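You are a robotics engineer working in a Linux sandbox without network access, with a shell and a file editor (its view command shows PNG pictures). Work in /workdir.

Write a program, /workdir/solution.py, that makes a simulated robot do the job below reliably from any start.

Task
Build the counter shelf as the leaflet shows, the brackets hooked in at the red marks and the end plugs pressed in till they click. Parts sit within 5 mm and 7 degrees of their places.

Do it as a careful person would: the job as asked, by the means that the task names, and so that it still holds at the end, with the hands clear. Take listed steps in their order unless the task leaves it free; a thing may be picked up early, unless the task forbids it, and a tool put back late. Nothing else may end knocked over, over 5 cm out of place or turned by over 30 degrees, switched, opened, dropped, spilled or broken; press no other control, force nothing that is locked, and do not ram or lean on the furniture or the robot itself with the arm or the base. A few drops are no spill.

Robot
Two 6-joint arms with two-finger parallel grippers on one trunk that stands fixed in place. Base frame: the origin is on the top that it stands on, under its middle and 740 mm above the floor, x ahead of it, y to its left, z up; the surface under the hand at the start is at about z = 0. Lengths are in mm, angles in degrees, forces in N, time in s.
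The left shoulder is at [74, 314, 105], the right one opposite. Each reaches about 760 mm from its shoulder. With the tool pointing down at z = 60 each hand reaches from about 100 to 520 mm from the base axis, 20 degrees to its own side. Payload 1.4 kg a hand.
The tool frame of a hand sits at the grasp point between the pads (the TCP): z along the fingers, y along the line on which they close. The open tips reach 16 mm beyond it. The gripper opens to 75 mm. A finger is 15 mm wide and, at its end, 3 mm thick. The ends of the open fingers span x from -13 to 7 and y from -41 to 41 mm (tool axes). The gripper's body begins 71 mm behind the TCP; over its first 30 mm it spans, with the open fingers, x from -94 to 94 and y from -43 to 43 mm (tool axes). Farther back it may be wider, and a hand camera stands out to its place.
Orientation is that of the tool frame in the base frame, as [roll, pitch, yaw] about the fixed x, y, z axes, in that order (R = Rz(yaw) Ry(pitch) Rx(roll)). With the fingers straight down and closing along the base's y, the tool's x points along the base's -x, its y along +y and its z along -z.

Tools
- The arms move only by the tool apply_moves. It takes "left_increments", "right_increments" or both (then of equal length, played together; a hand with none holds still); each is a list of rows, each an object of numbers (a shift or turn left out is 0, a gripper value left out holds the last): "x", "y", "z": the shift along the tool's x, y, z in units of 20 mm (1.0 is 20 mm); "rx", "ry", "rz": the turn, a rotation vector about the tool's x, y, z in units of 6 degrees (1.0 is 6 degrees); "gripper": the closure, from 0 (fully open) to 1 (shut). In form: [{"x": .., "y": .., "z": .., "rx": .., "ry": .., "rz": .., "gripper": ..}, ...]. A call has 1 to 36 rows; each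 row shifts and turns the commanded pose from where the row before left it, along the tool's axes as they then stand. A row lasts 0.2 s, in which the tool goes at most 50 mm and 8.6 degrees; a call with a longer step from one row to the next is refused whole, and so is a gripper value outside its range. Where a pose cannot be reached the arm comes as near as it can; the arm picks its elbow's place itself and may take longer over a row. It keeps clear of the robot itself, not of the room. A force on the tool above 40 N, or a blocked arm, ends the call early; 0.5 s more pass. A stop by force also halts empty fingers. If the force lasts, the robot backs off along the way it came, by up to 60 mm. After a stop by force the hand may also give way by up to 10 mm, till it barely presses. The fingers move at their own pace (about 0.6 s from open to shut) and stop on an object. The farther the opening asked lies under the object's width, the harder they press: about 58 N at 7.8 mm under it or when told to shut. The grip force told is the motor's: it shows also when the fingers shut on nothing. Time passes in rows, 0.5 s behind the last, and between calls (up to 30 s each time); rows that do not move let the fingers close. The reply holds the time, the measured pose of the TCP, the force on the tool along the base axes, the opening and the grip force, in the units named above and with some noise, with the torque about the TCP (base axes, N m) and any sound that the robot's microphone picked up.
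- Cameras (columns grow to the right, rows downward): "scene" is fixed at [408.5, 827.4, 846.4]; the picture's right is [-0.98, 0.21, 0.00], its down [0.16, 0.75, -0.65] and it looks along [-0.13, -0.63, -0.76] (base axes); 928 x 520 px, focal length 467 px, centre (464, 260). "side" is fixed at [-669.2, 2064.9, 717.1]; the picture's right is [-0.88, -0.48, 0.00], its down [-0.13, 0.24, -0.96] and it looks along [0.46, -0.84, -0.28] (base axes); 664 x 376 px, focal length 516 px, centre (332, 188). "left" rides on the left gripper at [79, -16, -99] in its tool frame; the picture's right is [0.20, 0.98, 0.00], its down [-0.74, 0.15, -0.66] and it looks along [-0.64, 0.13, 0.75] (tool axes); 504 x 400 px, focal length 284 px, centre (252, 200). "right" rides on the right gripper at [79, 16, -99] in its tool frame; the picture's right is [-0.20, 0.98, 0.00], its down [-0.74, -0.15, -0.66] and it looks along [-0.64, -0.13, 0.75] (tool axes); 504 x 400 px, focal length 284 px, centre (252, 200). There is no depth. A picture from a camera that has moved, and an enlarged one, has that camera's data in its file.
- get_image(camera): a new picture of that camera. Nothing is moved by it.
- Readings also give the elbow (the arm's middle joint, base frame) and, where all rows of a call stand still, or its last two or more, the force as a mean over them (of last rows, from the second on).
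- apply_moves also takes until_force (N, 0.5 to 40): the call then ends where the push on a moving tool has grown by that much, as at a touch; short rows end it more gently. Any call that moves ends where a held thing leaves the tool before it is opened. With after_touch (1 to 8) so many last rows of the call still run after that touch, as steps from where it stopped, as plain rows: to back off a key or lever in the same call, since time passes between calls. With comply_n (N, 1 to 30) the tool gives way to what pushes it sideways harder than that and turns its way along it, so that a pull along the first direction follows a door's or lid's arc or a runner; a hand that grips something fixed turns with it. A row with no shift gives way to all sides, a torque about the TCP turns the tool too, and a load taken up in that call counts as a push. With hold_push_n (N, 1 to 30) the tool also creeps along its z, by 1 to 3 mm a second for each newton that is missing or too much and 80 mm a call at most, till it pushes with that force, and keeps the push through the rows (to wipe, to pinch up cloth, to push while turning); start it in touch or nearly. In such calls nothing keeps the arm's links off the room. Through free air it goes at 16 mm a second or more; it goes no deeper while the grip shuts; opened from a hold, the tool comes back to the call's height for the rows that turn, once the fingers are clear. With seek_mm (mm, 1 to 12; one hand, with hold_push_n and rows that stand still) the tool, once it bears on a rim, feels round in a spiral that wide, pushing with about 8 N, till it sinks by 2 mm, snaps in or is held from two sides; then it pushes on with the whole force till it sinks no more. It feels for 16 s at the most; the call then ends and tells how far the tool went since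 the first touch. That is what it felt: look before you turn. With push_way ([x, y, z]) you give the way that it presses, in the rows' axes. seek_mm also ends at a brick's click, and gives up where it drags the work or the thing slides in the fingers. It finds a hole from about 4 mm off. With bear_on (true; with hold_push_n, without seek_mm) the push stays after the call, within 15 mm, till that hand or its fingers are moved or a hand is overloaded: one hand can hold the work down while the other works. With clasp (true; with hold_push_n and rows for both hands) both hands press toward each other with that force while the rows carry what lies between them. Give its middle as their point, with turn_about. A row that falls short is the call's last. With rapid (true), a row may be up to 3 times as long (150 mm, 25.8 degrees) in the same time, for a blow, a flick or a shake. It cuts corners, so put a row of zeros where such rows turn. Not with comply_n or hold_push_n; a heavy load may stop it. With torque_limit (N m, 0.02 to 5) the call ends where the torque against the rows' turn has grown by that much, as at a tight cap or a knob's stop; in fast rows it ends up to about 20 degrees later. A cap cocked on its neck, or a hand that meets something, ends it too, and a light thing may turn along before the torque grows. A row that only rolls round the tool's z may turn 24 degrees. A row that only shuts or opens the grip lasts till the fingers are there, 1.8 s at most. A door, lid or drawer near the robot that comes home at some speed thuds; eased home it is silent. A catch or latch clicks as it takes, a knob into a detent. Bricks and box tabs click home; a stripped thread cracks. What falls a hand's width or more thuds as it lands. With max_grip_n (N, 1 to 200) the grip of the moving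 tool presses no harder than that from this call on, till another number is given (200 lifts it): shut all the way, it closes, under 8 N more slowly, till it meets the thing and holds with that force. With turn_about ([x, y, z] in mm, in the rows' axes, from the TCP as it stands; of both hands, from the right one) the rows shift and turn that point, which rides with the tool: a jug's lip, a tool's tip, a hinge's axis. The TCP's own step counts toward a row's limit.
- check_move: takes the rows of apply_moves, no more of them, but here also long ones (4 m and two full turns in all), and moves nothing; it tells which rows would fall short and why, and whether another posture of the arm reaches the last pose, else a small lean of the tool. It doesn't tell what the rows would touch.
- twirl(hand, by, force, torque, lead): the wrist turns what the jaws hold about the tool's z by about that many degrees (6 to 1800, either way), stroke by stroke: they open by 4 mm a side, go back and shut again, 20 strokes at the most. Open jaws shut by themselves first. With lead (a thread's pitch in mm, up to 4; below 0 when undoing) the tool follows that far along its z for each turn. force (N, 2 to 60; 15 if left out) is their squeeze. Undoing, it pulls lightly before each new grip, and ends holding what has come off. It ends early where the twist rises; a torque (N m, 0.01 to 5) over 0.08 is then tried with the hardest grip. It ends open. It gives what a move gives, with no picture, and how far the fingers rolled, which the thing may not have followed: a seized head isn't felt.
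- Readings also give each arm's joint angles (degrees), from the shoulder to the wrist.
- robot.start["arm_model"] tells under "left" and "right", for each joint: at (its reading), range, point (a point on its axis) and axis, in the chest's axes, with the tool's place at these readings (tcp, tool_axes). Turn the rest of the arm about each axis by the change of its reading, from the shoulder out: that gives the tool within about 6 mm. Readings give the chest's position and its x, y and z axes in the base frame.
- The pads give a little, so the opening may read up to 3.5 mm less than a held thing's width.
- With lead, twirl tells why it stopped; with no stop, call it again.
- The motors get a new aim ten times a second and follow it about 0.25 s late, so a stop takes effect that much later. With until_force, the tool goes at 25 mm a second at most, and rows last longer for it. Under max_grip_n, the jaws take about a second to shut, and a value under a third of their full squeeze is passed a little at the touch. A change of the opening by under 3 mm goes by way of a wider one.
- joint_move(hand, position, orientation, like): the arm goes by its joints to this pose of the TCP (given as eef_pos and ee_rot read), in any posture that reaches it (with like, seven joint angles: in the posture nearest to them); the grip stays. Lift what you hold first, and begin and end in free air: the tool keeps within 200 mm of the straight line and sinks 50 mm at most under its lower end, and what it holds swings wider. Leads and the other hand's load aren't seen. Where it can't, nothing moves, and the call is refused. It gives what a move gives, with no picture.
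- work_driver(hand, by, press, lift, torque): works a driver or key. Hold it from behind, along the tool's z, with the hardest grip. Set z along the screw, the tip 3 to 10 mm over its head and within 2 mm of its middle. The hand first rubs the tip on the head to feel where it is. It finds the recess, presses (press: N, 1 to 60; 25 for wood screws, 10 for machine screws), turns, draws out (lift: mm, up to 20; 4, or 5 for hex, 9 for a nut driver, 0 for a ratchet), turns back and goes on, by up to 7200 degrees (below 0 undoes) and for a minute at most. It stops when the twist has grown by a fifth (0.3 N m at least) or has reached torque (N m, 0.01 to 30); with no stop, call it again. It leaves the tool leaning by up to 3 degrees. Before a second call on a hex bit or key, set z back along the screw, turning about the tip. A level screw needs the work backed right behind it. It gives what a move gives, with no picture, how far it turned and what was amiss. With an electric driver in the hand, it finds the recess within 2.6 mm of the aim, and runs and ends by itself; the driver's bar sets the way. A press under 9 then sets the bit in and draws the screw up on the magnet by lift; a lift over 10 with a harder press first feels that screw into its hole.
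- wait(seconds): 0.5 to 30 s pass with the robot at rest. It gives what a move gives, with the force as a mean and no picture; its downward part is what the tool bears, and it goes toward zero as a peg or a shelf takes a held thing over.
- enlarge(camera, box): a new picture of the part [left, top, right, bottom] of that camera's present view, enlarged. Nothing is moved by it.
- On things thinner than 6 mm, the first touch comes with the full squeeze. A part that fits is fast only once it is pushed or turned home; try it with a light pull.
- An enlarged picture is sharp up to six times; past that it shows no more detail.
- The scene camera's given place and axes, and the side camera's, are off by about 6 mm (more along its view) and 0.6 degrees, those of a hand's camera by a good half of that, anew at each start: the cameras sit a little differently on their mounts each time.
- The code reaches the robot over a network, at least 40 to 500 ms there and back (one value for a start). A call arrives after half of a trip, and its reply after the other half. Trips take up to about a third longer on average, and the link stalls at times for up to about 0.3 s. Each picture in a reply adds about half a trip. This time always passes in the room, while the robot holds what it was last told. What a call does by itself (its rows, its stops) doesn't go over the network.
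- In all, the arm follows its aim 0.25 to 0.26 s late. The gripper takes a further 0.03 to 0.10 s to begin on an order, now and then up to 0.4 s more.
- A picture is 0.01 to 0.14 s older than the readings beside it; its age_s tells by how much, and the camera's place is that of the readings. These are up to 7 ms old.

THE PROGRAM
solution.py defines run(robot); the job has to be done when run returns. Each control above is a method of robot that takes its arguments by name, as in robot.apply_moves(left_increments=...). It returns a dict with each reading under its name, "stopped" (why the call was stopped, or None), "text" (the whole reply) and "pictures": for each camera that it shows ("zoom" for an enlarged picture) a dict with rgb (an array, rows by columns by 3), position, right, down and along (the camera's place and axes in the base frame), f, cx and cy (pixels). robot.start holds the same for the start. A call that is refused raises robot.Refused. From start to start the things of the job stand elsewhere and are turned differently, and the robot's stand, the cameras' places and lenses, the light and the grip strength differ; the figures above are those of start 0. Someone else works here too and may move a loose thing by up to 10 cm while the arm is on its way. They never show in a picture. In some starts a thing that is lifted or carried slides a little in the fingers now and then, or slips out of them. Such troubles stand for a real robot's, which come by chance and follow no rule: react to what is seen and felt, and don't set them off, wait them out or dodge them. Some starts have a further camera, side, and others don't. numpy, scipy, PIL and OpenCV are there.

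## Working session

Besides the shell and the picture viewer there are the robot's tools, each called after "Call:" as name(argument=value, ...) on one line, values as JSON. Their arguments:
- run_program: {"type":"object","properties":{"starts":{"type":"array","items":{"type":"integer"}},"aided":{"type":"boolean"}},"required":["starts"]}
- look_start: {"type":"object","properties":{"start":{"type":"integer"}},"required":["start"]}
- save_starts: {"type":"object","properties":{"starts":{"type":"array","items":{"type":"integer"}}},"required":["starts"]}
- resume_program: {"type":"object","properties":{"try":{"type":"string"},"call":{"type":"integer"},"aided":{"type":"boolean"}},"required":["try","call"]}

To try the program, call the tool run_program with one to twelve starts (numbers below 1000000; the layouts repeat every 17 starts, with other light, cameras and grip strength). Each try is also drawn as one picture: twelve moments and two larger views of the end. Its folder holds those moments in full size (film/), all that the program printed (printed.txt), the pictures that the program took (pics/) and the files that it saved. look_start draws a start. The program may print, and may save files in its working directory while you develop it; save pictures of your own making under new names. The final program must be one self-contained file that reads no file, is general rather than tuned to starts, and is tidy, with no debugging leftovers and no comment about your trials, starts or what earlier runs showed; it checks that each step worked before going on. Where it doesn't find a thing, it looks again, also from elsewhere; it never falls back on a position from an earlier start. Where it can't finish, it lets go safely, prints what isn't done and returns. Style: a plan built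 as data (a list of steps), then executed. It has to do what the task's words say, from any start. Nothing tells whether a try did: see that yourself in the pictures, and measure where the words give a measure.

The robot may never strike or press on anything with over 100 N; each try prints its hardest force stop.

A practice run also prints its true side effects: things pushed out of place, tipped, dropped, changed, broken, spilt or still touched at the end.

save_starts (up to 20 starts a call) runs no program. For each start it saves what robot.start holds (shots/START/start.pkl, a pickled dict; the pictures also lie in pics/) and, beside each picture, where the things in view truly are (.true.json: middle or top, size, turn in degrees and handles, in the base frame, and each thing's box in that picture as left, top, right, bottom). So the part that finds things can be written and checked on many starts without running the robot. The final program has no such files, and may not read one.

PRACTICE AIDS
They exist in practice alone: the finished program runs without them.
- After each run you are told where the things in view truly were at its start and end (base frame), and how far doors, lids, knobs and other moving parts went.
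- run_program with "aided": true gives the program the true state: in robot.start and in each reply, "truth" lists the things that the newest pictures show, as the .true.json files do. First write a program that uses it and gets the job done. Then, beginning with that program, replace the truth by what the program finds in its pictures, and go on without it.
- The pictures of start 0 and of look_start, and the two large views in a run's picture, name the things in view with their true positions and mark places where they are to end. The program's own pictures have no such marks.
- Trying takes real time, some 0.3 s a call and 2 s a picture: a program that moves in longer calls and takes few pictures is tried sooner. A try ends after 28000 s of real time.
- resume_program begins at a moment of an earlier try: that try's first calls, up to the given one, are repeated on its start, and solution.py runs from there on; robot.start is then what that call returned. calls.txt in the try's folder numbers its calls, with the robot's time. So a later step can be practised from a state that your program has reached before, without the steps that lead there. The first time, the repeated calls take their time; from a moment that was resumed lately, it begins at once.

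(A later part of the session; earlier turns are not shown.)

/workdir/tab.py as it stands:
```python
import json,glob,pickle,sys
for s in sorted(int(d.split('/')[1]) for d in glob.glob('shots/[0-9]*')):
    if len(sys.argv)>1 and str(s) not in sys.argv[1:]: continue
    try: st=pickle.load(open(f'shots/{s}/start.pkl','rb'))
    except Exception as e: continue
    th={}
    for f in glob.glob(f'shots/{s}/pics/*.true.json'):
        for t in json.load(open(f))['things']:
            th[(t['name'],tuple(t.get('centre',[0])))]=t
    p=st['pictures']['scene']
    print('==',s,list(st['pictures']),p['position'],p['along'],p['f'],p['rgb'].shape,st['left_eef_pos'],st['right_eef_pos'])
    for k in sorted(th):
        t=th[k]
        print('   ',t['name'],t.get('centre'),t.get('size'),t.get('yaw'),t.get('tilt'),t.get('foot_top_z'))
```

```bash
cd /workdir; cat src/d_vision.py
```

```text
# ---------------------------------------------------------------------------
# Seeing: the edges of the shapes are fitted to the edges in the pictures
# ---------------------------------------------------------------------------

BINS = 12
RANDOM = np.random.default_rng(1)


class Body:
    """A frame, with or without a shape, placed in its parent's frame."""

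    def __init__(self, name, shape=None, local=None, parent=None):
        self.name, self.shape, self.parent = name, shape, parent
        self.local = np.eye(4) if local is None else local.copy()
        self.centre = shape.centre if shape else np.zeros(3)
        self.origin = self.middle

    @property
    def pose(self):
        return self.local if self.parent is None else self.parent.pose @ self.local

    @pose.setter
    def pose(self, T):
        self.local = T.copy() if self.parent is None else inv(self.parent.pose) @ T

    @property
    def middle(self):
        return apply(self.pose, self.centre)

    @property
    def setting(self):
        return self.local

    def displace(self, setting, twist):
        self.local = setting @ nudged(np.eye(4), twist, self.centre)

    def screws(self):
        return screws(self.pose @ shift(*self.centre))

    def chain(self):
        return [self] + (self.parent.chain() if self.parent else [])


def camera_pose(picture):
    return frame(picture["position"], picture["along"], picture["down"])


def solids(bodies):
    """The planes of all pieces of these bodies, in the base frame."""
    return np.vstack([np.zeros((0, PLANES, 4))] + [body.shape.planes @ inv(body.pose) for body in bodies])


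def screens(bodies):
    """The same, with a bounding ball for each piece."""
    balls = [np.column_stack([apply(b.pose, b.shape.balls[:, :3]), b.shape.balls[:, 3]]) for b in bodies]
    return solids(bodies), np.vstack([np.zeros((0, 4))] + balls)


def first_hit(eye, points, blockers):
    """For each point, how far from the eye the first screen lies on the way to it."""
    planes, balls = blockers
    rays, length = unit(points - eye), norm(points - eye)
    along = (balls[:, :3] - eye) @ rays.T
    near = (norm(balls[:, :3] - eye)[:, None] ** 2 - along ** 2 < balls[:, 3:] ** 2) & (along - balls[:, 3:] < length)
    piece, ray = np.nonzero(near)
    start = (planes[:, :, :3] @ eye + planes[:, :, 3] + 0.05)[piece]
    slope = np.einsum("ijk,ik->ij", planes[piece, :, :3], rays[ray]) + 1e-9
    enters = np.where(slope < 0, -start / slope, -np.inf).max(1, initial=-np.inf)
    leaves = np.where(slope > 0, -start / slope, np.inf).min(1, initial=np.inf)
    hits = (enters < leaves) & (enters > 0)
    np.minimum.at(length, ray[hits], enters[hits])
    return length


def hidden(eye, points, blockers, slack=0.6):
    return first_hit(eye, points, blockers) < norm(points - eye) - slack


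class Lens:
    """How a camera, which is a body, maps the room to a picture."""

    def __init__(self, picture, camera):
        self.camera, self.f = camera, float(picture["f"])
        self.centre = np.array([picture["cx"], picture["cy"]], float) - 0.5
        self.size = np.array(np.shape(picture["rgb"])[1::-1])

    def project(self, points):
        """The pixels and depths of points of the base frame."""
        p = apply(inv(self.camera.pose), points)
        depth = np.maximum(p[..., 2], 1.0)
        return self.centre + self.f * p[..., :2] / depth[..., None], depth

    def shows(self, pixels, border=3):
        return ((pixels > border) & (pixels < self.size - 1 - border)).all(-1)

    def sight(self, points, blockers):
        """How well the points show, from 0 to 1: best from near and from above."""
        eye, (pixels, depth) = self.camera.pose[:3, 3], self.project(points)
        shown = self.shows(pixels, 12) & ~hidden(eye, points, blockers)
        return shown * np.minimum(1, self.f / depth / 0.8) * unit(eye - points)[:, 2]

    def flow(self, points):
        """How the pixels of points move with a screw (points x 2 x 6)."""
        C = self.camera.pose
        p = apply(inv(C), points)
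        depth = np.maximum(p[:, 2], 1)[:, None, None]
        J = C[:3, :3].T @ sway(points)
        return self.f / depth * (J[:, :2] - p[:, :2, None] / depth * J[:, 2:])


class View(Lens):
    """One picture with its edges and colours."""

    def __init__(self, picture, camera):
        super().__init__(picture, camera)
        self.rgb = np.asarray(picture["rgb"], np.uint8)
        rgb = np.float32(self.rgb)
        mix = np.array([[0.33, 0.34, 0.33], [0.5, -0.5, 0], [0.25, 0.25, -0.5]], np.float32)
        smooth = cv2.GaussianBlur(rgb @ mix.T, (0, 0), 0.9)
        self.gx, self.gy = (np.int16(cv2.Sobel(smooth, cv2.CV_32F, k, 1 - k, scale=16)) for k in (1, 0))
        self.noise = max(32.0, float(np.percentile(norm(np.hypot(self.gx[::3, ::3], self.gy[::3, ::3])), 40)))
        self.colour = self._colours(cv2.GaussianBlur(rgb, (0, 0), 1.2))
        self.claimed = np.zeros(rgb.shape[:2], np.uint8)

    def bare(self, pixels):
        """Which pixels may show an edge of something new."""
        return self.lookup(self.claimed, 0, pixels)[0] == 0

    def claim(self, outline):
        """Sets aside the edges that an outline accounts for."""
        pixels, depths = self.project(apply(outline.body.pose, outline.point))
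        for (u, v), depth in zip(np.round(pixels), depths):
            cv2.circle(self.claimed, (int(u), int(v)), int(1.8 + 0.7 * self.f / depth), 1, -1)
        self.__dict__.pop("distance", None)

    @staticmethod
    def _colours(rgb):
        """For each of the four colours, how well each pixel agrees with it (0 to 255)."""
        r, g, b = np.log(rgb + 8).transpose(2, 0, 1)
        red = np.clip((r - g - 0.4) / 0.2, 0, 1) * np.clip((0.45 - (g - b)) / 0.2, 0, 1)
        green = np.clip((g - r - 0.06) / 0.15, 0, 1) * np.clip((g - b - 0.15) / 0.2, 0, 1)
        rest = (1 - red) * (1 - green)
        glare, dark = (rgb[..., 0] - 205) / 30, np.clip((np.percentile(g[::4, ::4], 90) - 0.6 - g) / 0.4, 0, 1)
        wood = rest * np.clip(np.maximum((r - b - 0.15) / 0.2, glare), 0, 1)
        grey = rest * np.clip((0.55 + 0.1 * dark - abs(r - b)) / 0.2, 0, 1)
        return np.uint8(255 * np.array([grey, wood, red, green]))

    def distance(self):
        """For each edge direction, each pixel's distance from an edge of that direction, in thirds of a pixel."""
        gx, gy = (cv2.GaussianBlur(np.float32(g), (0, 0), 0.8) for g in (self.gx, self.gy))
        xx, yy, xy = (gx * gx).sum(2), (gy * gy).sum(2), (gx * gy).sum(2)
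        angle = 0.5 * np.arctan2(2 * xy, xx - yy)
        size = np.minimum(np.sqrt(xx + yy) * (100 / self.noise), 30000)
        edges = cv2.Canny((size * np.cos(angle)).astype(np.int16), (size * np.sin(angle)).astype(np.int16),
                          220, 400, L2gradient=True) > 0
        _, labels, stats, _ = cv2.connectedComponentsWithStats(edges.astype(np.uint8))
        edges &= (stats[labels, cv2.CC_STAT_AREA] > 6) & (self.claimed == 0)
        rows, columns = np.nonzero(edges)
        turned = angle[rows, columns] * BINS / np.pi
        maps = np.empty((BINS, *edges.shape), np.uint8)
        for k in range(BINS):
            blank = np.ones(edges.shape, np.uint8)
            own = abs((turned - k + BINS / 2) % BINS - BINS / 2) < 1
            blank[rows[own], columns[own]] = 0
            maps[k] = np.minimum(3 * cv2.distanceTransform(blank, cv2.DIST_L2, 3) + 0.5, 255)
        return maps

    def lookup(self, maps, layer, pixels):
        """The maps' values at the pixels, and which of these lie in the picture."""
        width, height = self.size
        u, v = (pixels[..., 0] + 0.5).astype(np.int32), (pixels[..., 1] + 0.5).astype(np.int32)
        within = (u >= 0) & (u < width) & (v >= 0) & (v < height)
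        return maps.ravel().take((layer * height + v) * width + u, mode="clip"), within

    def agreement(self, edges, layer, weight, faces, colour, tint, reach):
        """For many placings: how near edge points lie to edges of their direction, and face points to their colour."""
        distance, within = self.lookup(self.distance, layer, edges)
        score = np.where(within, 1 / (1 + (distance / np.float32(1.8 * reach + 3)) ** 2), np.float32(0.4)) @ weight
        if len(colour):
            value, within = self.lookup(self.colour, colour, faces)
            score += 0.5 * np.where(within, value / np.float32(255), np.float32(0.6)) @ tint / tint.sum()
        return score

    def edges_across(self, pixels, normals, reach):
        """The offsets and strengths of the edges that cross short lines along the normals."""
        steps = np.arange(-reach, reach + 1, dtype=np.float32)
        along = normals[:, ::-1] * (1, -1)
        gx = gy = 0
        for side in (-1.5, 0, 1.5):
            at = ((pixels + side * along)[:, None] + steps[:, None] * normals[:, None]).astype(np.float32)
            gx = gx + cv2.remap(self.gx, at, None, cv2.INTER_LINEAR) / 3
            gy = gy + cv2.remap(self.gy, at, None, cv2.INTER_LINEAR) / 3
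        across = norm(gx * normals[:, None, :1] + gy * normals[:, None, 1:]) / self.noise
        askew = norm(gx * along[:, None, :1] + gy * along[:, None, 1:]) / self.noise
        before, at, after = across[:, :-2], across[:, 1:-1], across[:, 2:]
        peak = (at > before) & (at >= after) & (at > 2) & (askew[:, 1:-1] < 0.8 + 0.35 * at)
        halo = cv2.dilate(across.astype(np.float32), np.ones((1, 9), np.uint8))[:, 1:-1]
        strength = np.where(peak, np.clip((at - 1.5) / 4, 0, 1) * (at / (halo + 1e-6)) ** 1.5, 0)
        offset = steps[1:-1] + 0.5 * (before - after) / np.minimum(before - 2 * at + after, -1e-6)
        best = np.argsort(-strength, 1)[:, :4]
        return np.take_along_axis(offset, best, 1).clip(-reach, reach), np.take_along_axis(strength, best, 1)


class Outline:
    """The edge points and face points of a body that a view should show."""

    def __init__(self, view, body, blockers, most=260, border=3, fresh=False):
        self.view, self.body = view, body
        shape, T, eye = body.shape, body.pose, view.camera.pose[:3, 3]
        own_eye = apply(inv(T), eye)
        sight = unit(own_eye - shape.point)
        front1, front2 = (sight * shape.n1).sum(1), (sight * shape.n2).sum(1)
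        middle = unit(shape.n1 + shape.n2)
        rim = unit(np.cross(shape.way, sight))
        rim *= np.sign((rim * middle).sum(1))[:, None]
        crease = (front1 > 0) & (front2 > 0)
        point = shape.point + shape.bevel[:, None] * (np.where(crease[:, None], middle, rim) - shape.n1 - shape.n2)
        pixels, depth = view.project(apply(T, point))
        seen = view.shows(pixels, border) & (depth > 15) & (view.bare(pixels) if fresh else True) & (np.maximum(front1, front2) > 0.05)
        seen &= (abs((sight * shape.way).sum(1)) < 0.97) & (shape.length * view.f / depth > 5)
        seen &= ~crease | (np.minimum(front1, front2) > 0.05)
        index = np.nonzero(seen & (~crease | shape.creased))[0]
        index = index[~hidden(eye, apply(T, shape.point[index]), blockers)]
        stride = max(1.0, len(index) / most)
        index = index[np.arange(0, len(index) - 0.5, stride).astype(int)]
        self.index, self.point, self.way, self.crease = index, point[index], shape.way[index], crease[index]
        self.blur = np.hypot(0.15, shape.bevel[index] * np.where(self.crease, 0.5, 0.1))
        scale = view.f / depth[index]
        self.weight = np.minimum(1, SPACING * stride / np.maximum(np.clip(shape.length[index], 6, 25), 8 / scale))
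        self.weight *= np.where(self.crease & (shape.bevel[index] > 0), 0.5, 1)
        skin = apply(T, shape.skin)
        index = np.nonzero(((unit(own_eye - shape.skin) * shape.skin_normal).sum(1) > 0.25)
                           & view.shows(view.project(skin)[0], border))[0][:400]
        index = index[~hidden(eye, skin[index], blockers)][:most // 3]
        self.skin, self.colour = shape.skin[index], shape.skin_colour[index]
        self.found = self.strength = None
        self.near = float(np.clip(np.median(scale) / 2.5, 1, 2.5)) if len(scale) else 1.0

    def lines(self):
        """The edge points in the base frame, their pixels, normals there, and spreads in pixels."""
        T = self.body.pose
        points = apply(T, self.point)
        pixels, depth = self.view.project(points)
        along = unit(self.view.project(apply(T, self.point + 0.1 * self.way))[0] - pixels)
        return points, pixels, along[:, ::-1] * (1, -1), np.hypot(0.45, self.blur * self.view.f / depth)

    def collect(self, reach):
        _, pixels, normals, _ = self.lines()
        offset, self.strength = self.view.edges_across(pixels, normals, int(reach * self.near))
        self.found = pixels[:, None] + offset[..., None] * normals[:, None]

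    def match(self, slack):
        """Each point's offset to its likeliest edges, and how sure that is."""
        points, pixels, normals, spread = self.lines()
        offsets = ((self.found - pixels[:, None]) * normals[:, None]).sum(2)
        spread = np.hypot(spread, slack * self.near)
        odds = self.strength * np.exp(-0.5 * (offsets / (1.5 * spread[:, None])) ** 2)
        total = odds.sum(1)
        return points, normals, (odds * offsets).sum(1) / (total + 1e-9), total / (total + 0.12), spread

    def evidence(self, slack=None):
        """The information on the body's screw against the camera, and the pull of the edges (None: as expected)."""
        if slack is None:
            (points, _, normals, spread), offset, sure = self.lines(), 0 * self.weight, np.where(self.crease, 0.4, 0.8)
        else:
            points, normals, offset, sure, spread = self.match(slack)
        A = np.einsum("ij,ijk->ik", normals, self.view.flow(points))
        weighted = A.T * (sure * self.weight / spread ** 2)
        return weighted @ A, weighted @ offset

    def colour_share(self):
        if not len(self.skin):
            return 1.0
        pixels = self.view.project(apply(self.body.pose, self.skin))[0]
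        value, within = self.view.lookup(self.view.colour, self.colour, pixels)
        return float(value[within].mean()) / 255 if within.any() else 1.0


def support(outlines):
    """The share of the outlines that lies on edges, lessened where the colours are wrong."""
    outlines = [o for o in outlines if len(o.point)]
    if not outlines:
        return 0.0
    weights = [o.weight * np.where(o.crease, 0.6, 1) for o in outlines]
    return float(sum((w @ o.match(0)[3]) / 0.89 * min(1, 0.3 + o.colour_share()) for w, o in zip(weights, outlines))
                 / sum(w.sum() for w in weights))


class Belief:
    """The joint uncertainty of all bodies. Each has six freedoms, in mm and degrees."""

    def __init__(self):
        self.bodies, self.cov = [], np.zeros((0, 0))

    def own(self, body):
        k = 6 * self.bodies.index(body)
        return slice(k, k + 6)

    def loosen(self, body, spread, axes=None, keep=1.0):
        """Adds doubt along a frame's axes (else the body's), after keeping a share of the old doubt."""
        if body not in self.bodies:
            self.bodies.append(body)
            self.cov = np.pad(self.cov, (0, 6))
        own = self.own(body)
        root = np.eye(6) if axes is None else np.linalg.solve(body.screws(), screws(axes))
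        root = root * np.repeat(spread, 6 // len(spread))
        self.cov[own] *= keep
        self.cov[:, own] *= keep
        self.cov[own, own] += root @ root.T

    def forget(self, body):
        if body in self.bodies:
            self.cov = np.delete(np.delete(self.cov, self.own(body), 0), self.own(body), 1)
            self.bodies.remove(body)

    def screws(self, body, base):
        """How a body moves against a base body, or the room, with all the freedoms."""
        S = np.zeros((6, len(self.cov)))
        own, other = set(body.chain()), set(base.chain() if base else [])
        for link in (own ^ other).intersection(self.bodies):
            S[:, self.own(link)] = link.screws() * (1 if link in own else -1)
        return S

    def attach(self, body, parent):
        A = np.eye(len(self.cov))
        A[self.own(body)] = np.linalg.solve(body.screws(), self.screws(body, parent))
        self.cov = A @ self.cov @ A.T
        T, body.parent = body.pose, parent
        body.pose = T

    def doubt(self, body, base=None, points=None):
        """The largest spread (mm) of a body's corners, or of some points, against a base body."""
        J = sway(apply(body.pose, body.shape.corners[::3] if points is None else points)) @ self.screws(body, base)
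        return float(np.sqrt(((J @ self.cov) * J).sum((1, 2)).max()))

    def spreads(self, body, base, points):
        """The largest spread of a body's points against a base body, along each of the body's axes."""
        J = body.pose[:3, :3].T @ sway(apply(body.pose, points)) @ self.screws(body, base)
        return np.sqrt(((J @ self.cov) * J).sum(2).max(0))

    def snapshot(self):
        return [b.setting for b in self.bodies], self.cov.copy()

    def restore(self, snapshot, state=None):
        settings, self.cov = snapshot[0], snapshot[1].copy()
        state = np.zeros(len(self.cov)) if state is None else state
        for body, setting, twist in zip(self.bodies, settings, state.reshape(-1, 6)):
            body.displace(setting, twist)

    def solve(self, start, state, outlines, slacks):
        """Moves the bodies till the outlines lie on their edges. Gives the state and how unlikely it was."""
        prior = start[1]
        for slack in slacks:
            info, pull = np.zeros_like(prior), np.zeros(len(prior))
            for outline in outlines:
                S = self.screws(outline.body, outline.view.camera)
                H, g = outline.evidence(slack)
                info, pull = info + S.T @ H @ S, pull + S.T @ g
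            gain = np.linalg.inv(np.eye(len(prior)) + info @ prior)
            stress = gain @ (pull + info @ state)
            state, cov = prior @ stress, prior @ gain
            self.restore((start[0], (cov + cov.T) / 2), state)
        return state, float(stress @ state)

    def guesses(self, outlines, count, tries):
        """The best few distinct states from a search, coarse to fine, through what is still in doubt."""
        view = outlines[0].view
        root = np.linalg.cholesky(self.cov + 1e-6 * np.eye(len(self.cov)))
        lines = [o.lines() for o in outlines]
        skins = [apply(o.body.pose, o.skin) for o in outlines]
        pixels = np.vstack([line[1] for line in lines] + [view.project(s)[0] for s in skins])
        S = [self.screws(o.body, view.camera) @ root for o in outlines]
        J = np.vstack([view.flow(p) @ s for p, s in zip([line[0] for line in lines] + skins, S * 2)])
        normals = np.vstack([line[2] for line in lines])
        layer = np.round(np.arctan2(normals[:, 1], normals[:, 0]) * BINS / np.pi).astype(int) % BINS
        weight = np.concatenate([o.weight * np.where(o.crease, 0.6, 1) for o in outlines])
        colour = np.concatenate([o.colour for o in outlines])
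        n = len(layer)
        _, size, axes = np.linalg.svd(J.reshape(-1, len(root)) / np.sqrt(len(J)), full_matrices=False)
        size, axes = size[:7][size[:7] > 0.7], axes[:7][size[:7] > 0.7]
        if not len(size) or size[0] < 1.5:
            return [np.zeros(len(root))]
        moves = (J @ axes.T).reshape(-1, len(size)).T.astype(np.float32)
        weight = (weight / weight.sum()).astype(np.float32)
        tint = np.where(colour >= RED, 3, 1).astype(np.float32)
        reach = 2.0
        while np.prod(np.maximum(1, 3.5 * size / reach)) > tries:
            reach *= 1.15
        tries = int(min(tries, 300 + 30 * np.prod(np.maximum(1, size))))
        trial = np.vstack([np.zeros(len(size)), 1.25 * RANDOM.standard_normal((tries, len(size)))])
        while True:
            score = -0.004 * (trial ** 2).sum(1)
            for k in range(0, len(trial), 1000):
                at = (trial[k:k + 1000].astype(np.float32) @ moves).reshape(-1, len(pixels), 2) + pixels.astype(np.float32)
                score[k:k + 1000] += view.agreement(at[:, :n], layer, weight, at[:, n:], colour, tint, reach)
            order = np.argsort(-score)[:600]
            last = reach <= 2
            kept = trial[order[:1]]
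            for candidate in trial[order]:
                if len(kept) < (count if last else 24) and norm((kept - candidate) * size).min() > (6 if last else 0.8 * reach):
                    kept = np.vstack([kept, candidate])
            if last:
                return [root @ axes.T @ k for k in kept]
            noise = RANDOM.standard_normal((len(kept), tries // 64, len(size))) * np.minimum(0.5 * reach / size, 0.6)
            trial = np.vstack([kept, (kept[:, None] + noise).reshape(-1, len(size))])
            reach *= 0.68

    def fit(self, view, bodies, scene, least=0.4, evidence=1.5, tries=4000, count=3):
        """Fits the bodies to a view. Gives the outlines of those that it bears out; the others play no part."""
        def outlines(some, most, border=3):
            blockers = screens(scene)
            return [o for o in (Outline(view, b, blockers, most, border) for b in some) if len(o.point) > 3]

        start, best = self.snapshot(), (-np.inf,)
        rough = outlines(bodies, max(40, 180 // max(1, len(bodies))), -25)
        for state in self.guesses(rough, count, tries) if rough else []:
            self.restore(start, state)
            for reach, slacks in ((9, (3, 3, 2)), (5, (1.5, 1, 0.5, 0))):
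                fine = outlines([o.body for o in rough], 260)
                for outline in fine:
                    outline.collect(reach)
                state, strain = self.solve(start, state, fine, slacks)
            if sum(o.weight.sum() for o in fine) > evidence:
                best = max(best, (support(fine) - 0.003 * strain, state, fine), key=lambda b: b[0])
        if best[0] < 0.6 * least:
            self.restore(start)
            return []
        self.restore(start, best[1])
        good = [o for o in best[2] if support([o]) > least]
        self.solve(start, best[1], good, (0,))
        return good
```

```bash
cd /workdir; cat src/j_plinth.py; cat dev/off.py dev/ed.py dev/lg.sh; ls runs | tail -20; python3 tab.py 2>/dev/null | head -5
```

```text
# ---------------------------------------------------------------------------
# The plinth: both hands carry it by its sockets to where the arms can build on it
# ---------------------------------------------------------------------------

class Carriage:
    """Plans on a lattice of the plinth's places (x, y, z, yaw), and carries it."""

    AXES = (np.arange(140, 331, 6), np.arange(-192, 229, 12), np.array([0, 30, 50, 74]), np.arange(-180, 180, 7.5))

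    def __init__(self, world, plinth):
        self.world, self.plinth, self.places = world, plinth, grid(*self.AXES)
        self.holds = some(grasps("plinth"), grasps("plinth").pose[:, 2, 2] < -0.8)
        self.room = self.clearances().ravel()
        nodes = np.arange(len(self.places)).reshape([len(axis) for axis in self.AXES])
        toll = 1 + (self.places[:, 2] / 35) ** 3 + 0.2 * np.maximum(0, 14 - self.room) ** 2 + 300 * np.maximum(0, 4 - self.room)
        raised = nodes[:, :, 1:]
        steps = [(raised[:-1], raised[1:], 6), (raised[:, :-1], raised[:, 1:], 12), (nodes[:, :, :-1], raised, 20),
                 (raised, np.roll(raised, 1, 3), 20)]
        a, b, length = np.hstack([[a.ravel(), b.ravel(), np.full(a.size, length)] for a, b, length in steps])
        self.graph = coo_matrix((length * (toll[a] + toll[b]), (a, b)), shape=(nodes.size, nodes.size)).tocsr()
        self.goal = (self.strain(self.places) + 12 * np.maximum(0, 10 - self.room)).argmin()

    def clearances(self):
        """How far the plinth stays from other things, all over the lattice."""
        xs, ys, zs, yaws = self.AXES
        others = [self.world.room, *(b for b in self.world.things if b is not self.plinth), *(arm.links[0] for arm in self.world.arms)]
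        cells = grid(range(-60, 541, 3), range(-405, 442, 3), 0, 1).astype(np.float32)
        underside = grid(np.linspace(-170, 170, 24), np.linspace(-85, 85, 12), 0)
        pieces = [p for p in solids(others).astype(np.float32) if (p @ cells[::23].T).max(0).min() < 60]
        room = np.empty([len(axis) for axis in self.AXES], np.float32)
        for k, z in enumerate(zs):
            cells[:, 2] = z + 1
            distance = functools.reduce(np.minimum, ((planes @ cells.T).max(0) for planes in pieces))
            for j, yaw in enumerate(yaws):
                u, v = ((grid(xs, ys)[:, None] + apply(turn(z=yaw), underside)[:, :2] + (61.5, 406.5)) // 3).astype(int).T
                room[:, :, k, j] = distance.reshape(201, -1)[u, v].min(0).reshape(len(xs), -1)
        return room

    def now(self):
        return np.r_[self.plinth.pose[:2, 3], 0, heading(self.plinth.pose)]

    def strain(self, places):
        """How far places are from the one that suits the arms best: facing the robot, well ahead, near its middle."""
        trays = np.mean([b.middle for b in self.world.things if "tray" in b.name], 0)
        x, y, z, yaw = np.transpose(places)
        return abs(x - min(trays[0] - 63, 325)) + 0.25 * abs(y - trays[1] + np.clip(trays[1], -45, 45)) + 3 * abs(wrap(yaw + 90)) + 99 * z

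    def path(self, nodes):
        """The plinth's poses from where it stands along nodes of the lattice, smoothed."""
        places = np.vstack([self.now(), self.now() + (0, 0, 25, 0), self.places[nodes[1:]]])
        places[:, 3] = np.unwrap(places[:, 3], period=360)
        places = np.repeat(places, 2, 0)
        for _ in range(3):
            places[1:-1] = (places[:-2] + places[1:-1] + places[2:]) / 3
        return np.array([level(*p) for p in places])

    def pairs(self, poses):
        """For the left hand's holds against the right one's: how well the two serve in all these poses."""
        left, right = arms = self.world.arms
        holds, stations = self.holds, [(T, 0, 0) for T in poses[1:-1]] + grip_stations(poses[0]) + grip_stations(poses[-1]) * (len(poses) > 1)
        easy = [ease(arm, holds, stations, self.world.blockers(arm, [self.plinth, *arm.other.bodies])) for arm in arms]
        value = np.outer(*easy) * (np.outer(holds.pose[:, 0, 3], holds.pose[:, 0, 3]) < 0)
        for T in poses:
            p, q = (arm.posture(T @ holds.pose) for arm in arms)
            for j in np.nonzero(value.any(0))[0]:
                i, ghost = np.nonzero(value[:, j])[0], right.ghost(q[j], 55)
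                value[i, j] *= left.apart(p[i], ghost, 55) > 15
        return value

    def stops(self):
        """Places where the hands can change sockets: {node: (carries still needed from there, pairs of holds)}."""
        places, found = self.places, {self.goal: (0, self.pairs([level(*self.places[self.goal])]))}
        nodes = np.nonzero((places[:, 2] == 0) & (self.room > 4) & (places[:, 3] % 15 == 0) & (self.to_turn(places) > 25))[0]
        nodes = nodes[np.argsort(0.03 * abs(places[nodes, 1]) - np.minimum(self.room[nodes], 11))]
        nodes = nodes[np.unique(np.c_[places[nodes, 3], (places[nodes, 1] + 45) // 90], axis=0, return_index=True)[1]]
        for node in sorted(nodes, key=lambda n: self.to_turn(places[n])):
            if self.to_turn(places[node]) < self.to_turn(self.now()) - 20:
                pairs = self.pairs([level(*places[node])])
                further = [n for k, (n, other) in found.items() if (pairs * other).any() and abs(wrap(places[k, 3] - places[node, 3])) < 110]
                found[node] = (1 + min(further, default=9), pairs)
        return found

    def to_turn(self, places):
        return abs(wrap(places[..., 3] - self.places[self.goal, 3]))

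    def plan(self):
        """The next carry, as a path and a grasp for each arm: to the goal, or else to a stop on the way round."""
        start, here = self.now(), self.pairs([self.plinth.pose])
        away = self.places - start
        turned = abs(wrap(away[:, 3]))
        costs, previous = dijkstra(self.graph, False, norm(np.c_[away[:, :3], 3 * turned]).argmin(), True)

        def ends():
            yield self.goal
            yield from sorted((node for node, (count, pairs) in self.stops.items() if count < 9 and (here * pairs).any()
                               and 0 < self.to_turn(self.places[node]) < self.to_turn(start) - 15),
                              key=lambda node: costs[node] + 2500 * self.stops[node][0] + 150 * max(0, 11 - self.room[node]))

        for end in (node for node in ends() if turned[node] < 120):
            nodes = [end]
            while previous[nodes[0]] >= 0:
                nodes.insert(0, previous[nodes[0]])
            path = self.path(nodes)
            value = self.pairs(path[np.linspace(0, len(path) - 1, 4 + len(path) // 8).astype(int)])
            if value.any():
                return path, {arm: some(self.holds, k) for arm, k in zip(self.world.arms, np.unravel_index(best_of(3 * value.ravel(), 1)[0], value.shape))}
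        raise Failed("no way to carry the plinth")

    def stands_well(self):
        return self.strain(self.now()) < self.strain(self.places[self.goal]) + 22

    @staticmethod
    def between(holds):
        """The place on the table under the plinth as the hands hold it."""
        now, own = np.array([(complex(*arm.hand.pose[:2, 3]), complex(*grasp.pose[:2, 3])) for arm, grasp in holds.items()]).T
        angle = np.angle((now[0] - now[1]) / (own[0] - own[1]))
        middle = now.mean() - own.mean() * np.exp(1j * angle)
        return level(middle.real, middle.imag, 0, np.degrees(angle))

    def steer(self, T, holds, landing):
        self.world.play({arm: arm.line(T @ grasp.pose, -arm.carrying * landing, strength=2, fade=6) for arm, grasp in holds.items()}, rapid=True)
        for arm, grasp in holds.items():
            note("carry", difference(arm.hand.pose, T @ grasp.pose), arm.force)
            arm.learn(T @ grasp.pose, 0 if landing else 0.7)

    def carry(self, path, holds):
        world, plinth = self.world, self.plinth
        for arm, grasp in holds.items():
            reach_for(Leg(arm, grasp, grasp.pose), plinth)
            shut_on(Leg(arm, grasp, grasp.pose), plinth)
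        for arm in holds:
            arm.carrying = np.array([0, 0, PARTS["plinth"].weight / 2])
        try:
            world.play({arm: arm.led([arm.aim(q, arm.carrying) for q in arm.posture(path[path[:, 2, 3] > 14] @ grasp.pose)]) for arm, grasp in holds.items()})
            for _ in range(2):
                self.steer(shift(z=16) @ path[-1], holds, False)
            self.steer(shift(z=-2) @ path[-1], holds, True)
        except Failed:
            self.steer(shift(z=-2) @ self.between(holds), holds, True)
        finally:
            for arm in holds:
                arm.carrying = np.zeros(3)
            plinth.pose = self.between(holds)
            world.belief.loosen(plinth, (4, 4, 1, 0.3, 0.3, 1.5), upright_axes(plinth), keep=0)
        for arm in holds:
            let_go(arm)
        for arm in holds:
            world.look(arm, [plinth])
        for arm in holds:
            park(arm)


def set_plinth(world, step, built):
    """Carries the plinth till it faces the robot and stands where the arms reach all of the shelf."""
    (plinth,) = world.find("plinth")
    carriage = Carriage(world, plinth)
    for _ in range(3):
        note("plinth", carriage.now(), "goal", carriage.places[carriage.goal])
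        if carriage.stands_well():
            built[step.name] = plinth
            return
        path, holds = carriage.plan()
        note("carry to", path[-1][:2, 3], heading(path[-1]), "z", path[:, 2, 3].max(), *[(g.pose[0, 3].round().item(), g.pose[:3, 2].round(1).tolist(), g.width.item()) for g in holds.values()])
        carriage.carry(path, holds)
# offline: exec this, then W,built=ck('024_start7',0)
import os;os.makedirs('/tmp/off',exist_ok=True);os.chdir('/tmp/off')
exec(open('/workdir/dev/h.py').read())
sys.path.insert(0,'/workdir/dev');from fake import Fake
def ck(run,k):
    R=Fake(int(run.split('start')[1])%17);W,built=restore(f'/workdir/runs/{run}/ck_{k}.pkl',Proxy(R))
    for a in W.arms: R.T[a.name]=a.shoulder@a.command;R.gap[a.name]=a.gap
    return W,built
def setq(a,q):
    a.linkage.angles=q-a.linkage.errors;a.linkage.displace(a.linkage.errors,0)
def hold(W,a,part,G,gap):
    part.parent=a.hand;part.local=inv(G);a.held=part;a.gap=gap;a.shut=True
    for f,s in zip(a.fingers,(-1,1)): f.local=shift(y=s*gap/2)
def blind(W):
    P=prog;R=W.robot.r
    P.World.digest=lambda s,e,v,wanted=(),**k:list(wanted);P.Fitting.miss=lambda s,k:np.zeros(3)
    def so(leg,part,f=P.shut_on): R.w=float(leg.grasp.width);f(leg,part)
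    P.shut_on=so;P.View.__init__=lambda s,p,c:(P.Lens.__init__(s,p,c),setattr(s,'rgb',np.zeros((2,2,3))))[0]
def quiet(on=False): prog.note=(lambda *a:print(*map(fmt,a))) if on else (lambda *a:None)
def sub(p,*pairs):
    p='/workdir/src/'+p if '/' not in p else '/workdir/'+p;s=open(p).read()
    for a,b in zip(pairs[::2],pairs[1::2]):
        assert a in s,(p,a);s=s.replace(a,b)
    open(p,'w').write(s)
def between(p,a,b,new):
    p='/workdir/src/'+p if '/' not in p else '/workdir/'+p;s=open(p).read();i=s.index(a);j=s.index(b,i) if b else len(s)
    open(p,'w').write(s[:i]+new+s[j:])
#!/bin/bash
# lg.sh run [pattern-to-drop]
grep -v "^ *\(File\|\^\|~\)\|${2:-  pic\|  mv}" /workdir/runs/$1*/log.txt -h | cut -c1-${W:-200}
024_start29
024_start30
024_start31
024_start33
024_start7
025_start1
025_start14
025_start2
025_start5
025_start6
025_start8
026_start27
026_start34
026_start36
026_start37
026_start38
026_start40
026_start41
028_start7
029_start7
== 0 ['scene', 'right', 'left', 'side'] [408.5 827.4 846.4] [-0.1328 -0.6321 -0.7634] 466.8 (520, 928, 3) [222.2, 504.3, 119.5] [399.2, -292.8, 126.6]
    end plug [81.0, -97.0, 12.0] [26.0, 20.0, 24.0] 3.0 0 [0.0, 24.0]
    end plug [115.0, 515.0, 12.0] [26.0, 20.0, 24.0] -132.0 0 [0.0, 24.0]
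    front rail [344.0, 556.0, 14.0] [240.0, 12.0, 28.0] -177.0 90 [8.0, 20.0]
    front rail [399.0, -197.0, 24.0] [240.0, 12.0, 28.0] 1.0 0 [10.0, 38.0]
```

```bash
cd /workdir; W=130 dev/lg.sh 026_start36 "  pic\|  mv\|CHECKP\| pre \| at \|back\|lift\|gap" | head -190
```

```text
   26 c16 ===== plinth 0
   26 c17 tray left tray [379.9 400.4 20.5] -90.45 0.17 [0.6 1.0 0.8 1.0 0.7 1.0]
   26 c17 tray right tray [516.5 -181.8 20.5] -120.71 0.02 [0.3 0.0 0.0 0.0 0.0 0.0]
   26 c17 tray right tray [237.6 -258.5 20.5] -57.87 0.01 [0.1 0.0 0.0 0.0 0.0 0.0]
   35 c20 tray right tray [380.8 -267.5 20.5] -89.40 0.13 [0.5 1.0 0.7 1.0 0.8 1.0]
   35 c20 leaflet [513.4 70.7 132.5] -90.20 0.88 2
   47 c28 leaflet [514.3 76.3 132.5] -90.02 0.87 3
   47 c28 try plinth [239.9 75.7 34.6] [0.0 -0.0 1.0] 19.81 0.77 3
   47 c28 try plinth [157.4 303.0 34.4] [0.0 -0.0 1.0] 19.91 0.46 2
   47 c28 pegs [0.5 -0.5]
   47 c28 try rail [400.6 440.0 24.8] [0.0 0.1 1.0] 89.94 0.71 1
   47 c28 pegs [0.5 -0.5]
   47 c28 try rail [398.0 -289.8 23.4] [-0.0 0.1 1.0] 89.77 0.80 2
   47 c28 pegs [0.5 -0.5]
   47 c28 try bracket [469.2 388.3 34.8] [-0.0 0.0 1.0] -0.13 0.80 1
   47 c28 try bracket [311.3 389.7 37.4] [0.0 0.0 1.0] -0.08 0.76 1
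   47 c28 try bracket [314.6 388.1 33.2] [-0.0 0.0 1.0] 0.03 0.77 1
   47 c28 try bracket [480.7 -241.0 20.5] [0.0 0.3 0.9] 179.65 0.65 3
   47 c28 try bracket [300.7 -235.4 32.9] [-0.0 0.1 1.0] 163.82 0.65 3
   47 c28 try bracket [404.6 237.3 27.0] [-0.0 0.0 1.0] 71.63 0.17 0
   47 c28 try bracket [357.4 370.6 22.8] [-0.0 0.3 1.0] -179.95 0.27 0
   47 c28 try bracket [404.1 211.7 27.0] [-0.0 0.0 1.0] 75.99 0.11 0
   47 c28 try bracket [391.0 420.5 34.4] [-0.0 -0.0 1.0] -172.46 0.22 0
   47 c28 try bracket [358.8 420.3 34.9] [0.0 -0.0 1.0] -171.75 0.23 0
   47 c28 try plug [307.2 377.3 15.3] [-0.0 0.9 0.4] 89.32 0.39 0
   47 c28 try plug [368.5 379.6 21.5] [0.9 -0.0 0.4] 178.36 0.31 0
   47 c28 try plug [373.8 377.0 15.7] [0.0 0.9 0.4] 89.84 0.32 0
   47 c28 try plug [465.4 380.4 23.0] [-0.9 -0.2 0.4] -5.57 0.29 0
   47 c28 try plug [467.2 378.9 18.7] [-0.9 0.1 0.4] 3.79 0.45 1
   47 c28 try plug [496.3 381.4 25.5] [-0.9 -0.0 0.4] -1.25 0.30 0
   47 c28 try plug [340.9 380.3 23.3] [0.9 0.1 0.4] 175.23 0.34 0
   47 c28 try plug [294.1 589.4 12.3] [0.0 0.2 1.0] 164.75 0.71 1
   69 c34 pegs [0.5 -0.5]
   69 c34 try rail [400.3 438.1 23.3] [-0.0 0.0 1.0] -89.96 0.94 2
   69 c34 pegs [0.5 -0.5]
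   69 c34 try rail [457.5 438.1 22.7] [0.0 0.0 1.0] 89.99 0.71 2
   69 c34 pegs [0.5 -0.5]
   69 c34 try bracket [466.9 388.3 35.3] [0.0 0.0 1.0] -0.00 0.84 2
   69 c34 try bracket [311.9 388.2 34.9] [-0.0 0.0 1.0] 0.02 0.76 2
   69 c34 try bracket [356.9 388.4 35.6] [0.0 0.0 1.0] -179.80 0.38 1
   69 c34 try bracket [356.0 388.4 39.3] [0.0 0.0 1.0] -179.69 0.28 1
   69 c34 try bracket [417.3 388.4 35.2] [0.0 -0.0 1.0] 179.93 0.36 1
   69 c34 try bracket [411.2 145.4 19.5] [0.0 0.4 0.9] -92.12 0.30 0
   69 c34 try bracket [363.7 355.8 23.7] [-0.0 0.3 0.9] 178.58 0.20 0
   69 c34 try bracket [416.6 225.8 13.1] [-0.0 0.3 0.9] -90.40 0.26 0
   69 c34 try bracket [330.9 363.4 14.9] [-1.0 -0.0 0.1] 179.28 0.29 0
   69 c34 try bracket [340.8 363.2 39.8] [-0.1 -0.1 1.0] -173.18 0.20 0
   69 c34 try plug [294.5 588.0 11.9] [-0.0 -0.0 1.0] 165.25 0.77 2
   69 c34 try plug [292.6 588.5 11.2] [0.0 -0.0 1.0] -15.27 0.67 2
   69 c34 try plug [302.3 315.1 18.8] [0.0 -0.0 -1.0] -88.98 0.32 0
   69 c34 try plug [413.2 162.9 12.0] [-0.0 -0.0 1.0] 165.51 0.26 0
   69 c34 try plug [313.4 318.0 12.5] [-0.9 -0.0 0.4] 0.98 0.00 0
   69 c34 try plug [411.9 194.3 12.0] [-0.0 -0.0 1.0] 167.46 0.19 0
   69 c34 try plug [325.1 315.0 19.6] [-0.0 -0.1 -1.0] 89.73 0.38 0
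   69 c34 try plug [412.8 264.2 14.5] [0.3 0.1 1.0] -15.13 0.31 0
   92 c38 try plug [411.3 191.6 13.8] [-0.1 -0.2 1.0] 169.29 0.21 0
   92 c38 try plug [413.4 192.9 12.0] [-0.0 -0.0 1.0] 172.79 0.24 0
   92 c38 try plug [413.2 239.6 12.0] [-0.0 0.0 1.0] 178.57 0.17 0
   92 c38 try plug [412.7 239.4 12.0] [0.0 0.0 1.0] -7.93 0.19 0
   92 c38 try plug [415.1 160.4 12.0] [-0.0 -0.0 1.0] 175.92 0.28 0
   92 c38 try plug [413.7 118.4 12.0] [0.0 -0.0 1.0] 173.17 0.22 0
   92 c38 try plug [413.0 141.6 12.0] [0.0 0.0 1.0] -8.70 0.13 0
   92 c38 try plug [353.8 -257.9 19.7] [0.1 0.1 1.0] 60.76 0.17 1
  107 c42 try plug [100.3 -184.9 12.2] [0.0 -0.0 1.0] -134.59 0.62 1
  107 c42 try plug [411.2 194.6 12.0] [-0.0 -0.0 1.0] 166.59 0.18 0
  107 c42 try plug [412.2 190.5 14.6] [-0.2 -0.0 1.0] 166.59 0.30 0
  107 c42 try plug [413.8 159.8 12.0] [0.0 -0.0 1.0] -4.96 0.28 0
  107 c42 try plug [411.3 165.8 12.0] [-0.0 -0.0 1.0] 168.11 0.17 0
  107 c42 try plug [414.0 239.4 12.0] [-0.0 0.0 1.0] 179.01 0.25 0
  107 c42 try plug [413.8 -65.8 12.0] [0.0 -0.0 1.0] 0.81 0.27 0
  107 c42 try plug [353.2 -259.8 22.2] [0.1 -0.1 1.0] -115.49 0.10 0
  119 c47 try plug [101.2 -186.6 11.6] [0.0 0.0 1.0] -133.77 0.78 2
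  119 c47 try plug [354.9 -258.5 21.7] [-0.0 -0.1 1.0] -120.74 0.00 0
  119 c47 try plug [413.9 -64.5 12.0] [0.0 -0.0 1.0] 1.35 0.27 0
  119 c47 try plug [412.9 9.3 12.0] [-0.0 0.0 1.0] -176.65 0.23 0
  119 c47 try plug [413.3 -85.4 12.0] [0.0 -0.0 1.0] -0.72 0.25 0
  119 c47 try plug [411.6 195.2 12.0] [0.0 -0.0 1.0] -14.92 0.18 0
  119 c47 try plug [85.0 -601.4 13.2] [-0.2 0.2 1.0] -86.36 0.37 0
  119 c47 try plug [413.0 -11.9 12.0] [0.0 0.0 1.0] 178.61 0.22 0
  119 c47 SURVEY rounds 7 missing [] cpu 58.97
  119 c47 COMPARE lef6/1 upr5/0 boa4/0 rig3/0 upr4/3 boa4/0 lea4/0 pli4/0 rai3/3 bra4/1 bra3/3 rai5/0 bra5/0 bra5/0 plu7/0 plu4/1
  139 c51 plinth [239.6 74.3 0.0 -70.0] goal [314.0 36.0 0.0 -90.0]
  139 c51 carry to [314.0 36.0] -90.00 z 30.00 (-120.0, [0.0, 0.0, -1.0], 30.7) (120.0, [0.0, 0.3, -0.9], 37.0)
  192 c76 carry [-5.1 -2.4 4.8 -1.0 0.8 1.0] [1.3 0.2 -6.2]
  192 c76 carry [-2.3 -0.3 5.1 0.1 0.3 0.7] [-0.4 -1.9 -7.8]
  195 c78 carry [-3.0 -0.5 4.4 -0.5 0.6 0.6] [-0.3 -0.9 -8.6]
  195 c78 carry [-2.7 1.4 2.3 0.6 0.2 0.3] [0.5 0.3 -6.3]
  199 c80 carry [-3.0 0.3 -4.6 -0.2 0.9 0.5] [1.0 -1.3 -2.9]
  199 c80 carry [-2.0 2.2 -5.9 0.1 0.8 0.2] [1.1 1.3 -1.2]
  220 c92 plinth [317.8 34.3 0.0 -90.5] goal [314.0 36.0 0.0 -90.0]
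  220 c92 ===== left upright 0
  220 c92 [379.8 334.8 28.8] 12.99 ['left']
  220 c92 leg left [0.0 -5.9 121.0] [0.0 1.0 -0.2] [0.0 -0.2 -1.0] 26.20 0.92 18.00 0.00
  244 c107 slid [0.1 0.5 1.0 0.4 0.2 -0.1]
  250 c110 slid [-0.0 -0.1 -0.0 0.0 0.0 0.0]
  250 c112 first [0.5 1.0 10.2] doubt [0.6 0.7 0.8]
  257 c114 watcher True
  263 c124 miss [3.1 0.6 1.1] doubt [0.1 0.2 0.2]
  268 c130 miss [0.6 0.3 0.3] doubt [0.1 0.2 0.2]
  277 c136 stage 1 [0.3 0.4 0.6] [0.0 0.1 -2.1]
  286 c143 stage 2 [0.1 0.2 0.2] [-1.4 1.5 2.4]
  294 c151 final [0.1 0.2 0.2] [-0.2 0.0 -0.2 -0.1 0.1 -0.1] True
  308 c155 ===== right upright 0
  308 c155 [378.4 -185.9 28.2] 13.22 ['right']
  308 c155 leg right [0.0 -5.9 101.0] [0.0 1.0 -0.2] [0.0 -0.2 -1.0] 26.20 0.81 18.00 0.00
  329 c168 slid [0.1 0.4 0.1 0.5 -0.2 0.1]
  338 c173 slid [-0.1 -0.6 -0.3 -0.3 0.1 -0.1]
  338 c174 first [2.6 0.5 9.0] doubt [1.4 1.7 1.1]
  346 c176 watcher True
  352 c184 miss [0.6 0.9 3.7] doubt [0.4 0.2 0.4]
  360 c189 stage 1 [0.2 0.4 0.1] [-0.3 -0.3 -1.3]
  369 c195 stage 2 [0.2 0.2 0.3] [-0.6 -0.4 1.8]
  376 c202 final [0.1 0.4 0.3] [0.3 0.0 -0.2 -0.1 0.2 0.0] True
  393 c208 ===== lower left bracket 0
  393 c208 [311.6 388.4 34.2] 13.57 ['left']
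  393 c208 leg left [0.0 -69.0 -7.8] [0.0 0.5 -0.9] [0.0 -0.9 -0.5] 13.60 0.96 18.00 0.00
  415 c221 slid [0.2 1.1 -0.6 0.3 -0.2 -0.2]
  420 c224 slid [0.0 -0.1 0.2 0.2 0.1 -0.0]
  420 c226 first [2.1 17.0 3.8] doubt [0.3 0.3 0.3]
  426 c230 miss [1.2 1.5 2.8] doubt [0.2 0.3 0.3]
  431 c234 miss [0.4 0.3 0.9] doubt [0.2 0.3 0.3]
  437 c238 stage 1 [0.5 0.6 1.9] [-1.3 -1.2 -0.9]
  442 c242 stage 2 [1.0 1.0 0.1] [-0.5 0.3 0.8]
  449 c248 final [1.0 1.1 0.3] [1.2 -1.0 -0.1 0.1 1.3 0.0] True
  457 c252 ===== lower right bracket 0
  457 c252 [300.8 -234.9 33.5] 12.17 ['left', 'right']
  457 c252 [481.6 -239.2 19.7] 11.71 ['right', 'left']
  457 c252 [466.3 387.4 34.7] 13.03 ['left']
  457 c252 leg left [0.0 -59.9 -8.4] [0.0 0.6 -0.8] [0.0 -0.8 -0.6] 13.60 0.97 18.00 0.00
  479 c264 slid [0.1 -0.4 1.3 1.2 -0.2 -0.6]
  488 c267 slid [0.0 -0.2 -0.3 -0.3 0.0 0.0]
  488 c268 first [0.5 17.8 3.9] doubt [0.4 0.8 0.6]
  495 c270 watcher True
  502 c278 miss [0.0 1.5 1.5] doubt [0.2 0.2 0.2]
  509 c283 stage 1 [0.9 0.8 2.7] [-0.1 -0.8 -0.1]
  515 c288 stage 2 [1.4 0.3 0.3] [-1.1 0.6 1.0]
  522 c295 final [1.3 0.4 0.1] [0.6 -1.1 0.1 -0.2 1.1 0.1] True
  538 c301 ===== lower board 0
  538 c301 [378.8 -345.8 55.2] 12.26 ['right']
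  538 c301 [379.2 493.8 56.2] 10.90 ['left', 'right']
  538 c301 leg right [-49.0 -29.9 4.6] [-0.2 1.0 0.0] [-1.0 -0.2 0.0] 9.20 0.76 18.00 0.00
  562 c314 slid [-0.8 0.7 -0.0 -0.1 0.0 0.9]
  578 c318 slid [-0.4 -0.5 0.1 -0.1 -0.0 1.3]
  578 c321 first [1.2 17.8 20.0] doubt [0.7 1.0 0.8]
  586 c326 miss [2.0 1.1 1.3] doubt [0.7 0.9 0.7]
  592 c331 stage 1 [0.7 1.6 2.7] [-1.0 -0.8 -1.7]
  599 c336 stage 2 [1.9 0.3 0.5] [0.3 -0.2 -0.7]
  606 c341 final [1.6 0.7 0.7] [0.5 1.6 0.4 -0.1 0.2 0.1] True
  622 c346 ===== lower rail 0
  622 c346 [399.1 -289.4 23.6] 14.56 ['right']
  622 c346 leg right [-3.0 0.0 20.2] [0.5 0.0 -0.9] [-0.9 0.0 -0.5] 12 0.77 18.00 0.00
  651 c363 slid [-0.0 -0.1 0.4 -0.1 -0.5 0.1]
  660 c366 slid [-0.0 -0.0 0.0 -0.0 0.7 -0.1]
  660 c368 first [0.1 1.2 20.4] doubt [0.7 0.5 0.7]
  667 c370 watcher True
  674 c380 miss [0.4 1.0 3.8] doubt [0.4 0.3 0.3]
  680 c386 miss [0.7 0.7 0.9] doubt [0.4 0.3 0.3]
  687 c392 stage 1 [0.0 1.5 1.4] [0.9 0.4 3.2]
  695 c400 final [0.8 1.0 0.5] [0.7 0.7 -0.4 -0.0 0.0 0.2] True
  708 c404 ===== upper left bracket 0
  708 c404 [301.2 -234.5 33.5] 12.10 ['right', 'left']
  708 c404 [481.5 -238.6 20.3] 12.24 ['right', 'left']
  708 c404 leg right [0.0 -2.1 -8.4] [0.0 -0.6 -0.8] [0.0 0.8 -0.6] 13.60 0.92 18.00 0.00
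  731 c417 slid [-0.1 0.2 0.0 0.7 0.2 0.1]
  731 c417 leg left [0.0 -61.9 -12.0] [0.0 1.0 -0.2] [0.0 -0.2 -1.0] 13.60 0.97 18.00 0.00
  736 c420 slid [-0.0 -0.1 0.0 0.2 -0.1 0.0]
  740 c422 offer [1.0 -1.7 -2.0 -0.0 0.2 -0.1]
  740 c422 FAILED no free way for the left arm
  740 c422    why Failed [''] ['fit_part', '<genexpr>', 'take', 'hand_over', 'reach_for', 'approach', 'go', 'route']
  743 c423 ===== upper left bracket 1
  743 c423 [270.3 -77.8 257.4] 12.26 ['right', 'left']
  743 c423 leg right [-0.1 -1.4 -7.6] [0.0 -0.6 -0.8] [-0.0 0.8 -0.6] 13.40 1.00 18.00 0.00
  743 c423 leg left [0.0 -61.6 -3.9] [0.0 0.9 -0.3] [0.0 -0.3 -0.9] 13.60 0.95 18.00 0.00
  747 c426 slid [0.0 0.2 0.1 0.1 -0.2 -0.1]
  751 c428 offer [1.1 -0.6 -2.3 -0.3 0.2 -0.1]
  778 c445 slid [-0.1 0.5 -0.9 -0.1 -0.1 0.1]
  791 c452 slid [0.1 -0.3 -0.2 -0.0 -0.0 -0.1]
  791 c455 first [1.2 17.3 0.8] doubt [0.2 0.2 0.2]
  797 c460 miss [1.8 1.4 1.7] doubt [0.1 0.2 0.2]
  802 c465 miss [0.6 0.6 1.8] doubt [0.1 0.2 0.2]
  809 c470 stage 1 [0.3 0.3 1.2] [-0.3 0.3 -1.1]
  814 c475 stage 2 [0.3 0.8 0.0] [-1.5 0.5 2.4]
  822 c483 final [0.5 0.7 0.1] [0.8 0.4 0.1 0.0 1.1 0.1] True
  830 c487 ===== upper right bracket 0
  830 c487 [300.5 -234.9 33.6] 12.19 ['left', 'right']
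  830 c487 leg left [0.0 -31.4 -2.1] [0.0 -0.8 -0.6] [0.0 0.6 -0.8] 13.60 0.83 18.00 0.00
  864 c503 slid [-0.0 -0.8 0.1 -0.3 -0.1 0.3]
  864 c503 leg right [0.0 -91.6 -10.9] [0.0 0.9 -0.3] [0.0 -0.3 -0.9] 13.60 0.92 18.00 0.00
  870 c506 slid [-0.1 0.6 0.4 -0.6 -0.1 -0.0]
  873 c508 offer [-1.6 -0.1 -1.7 0.3 0.1 -0.2]
```

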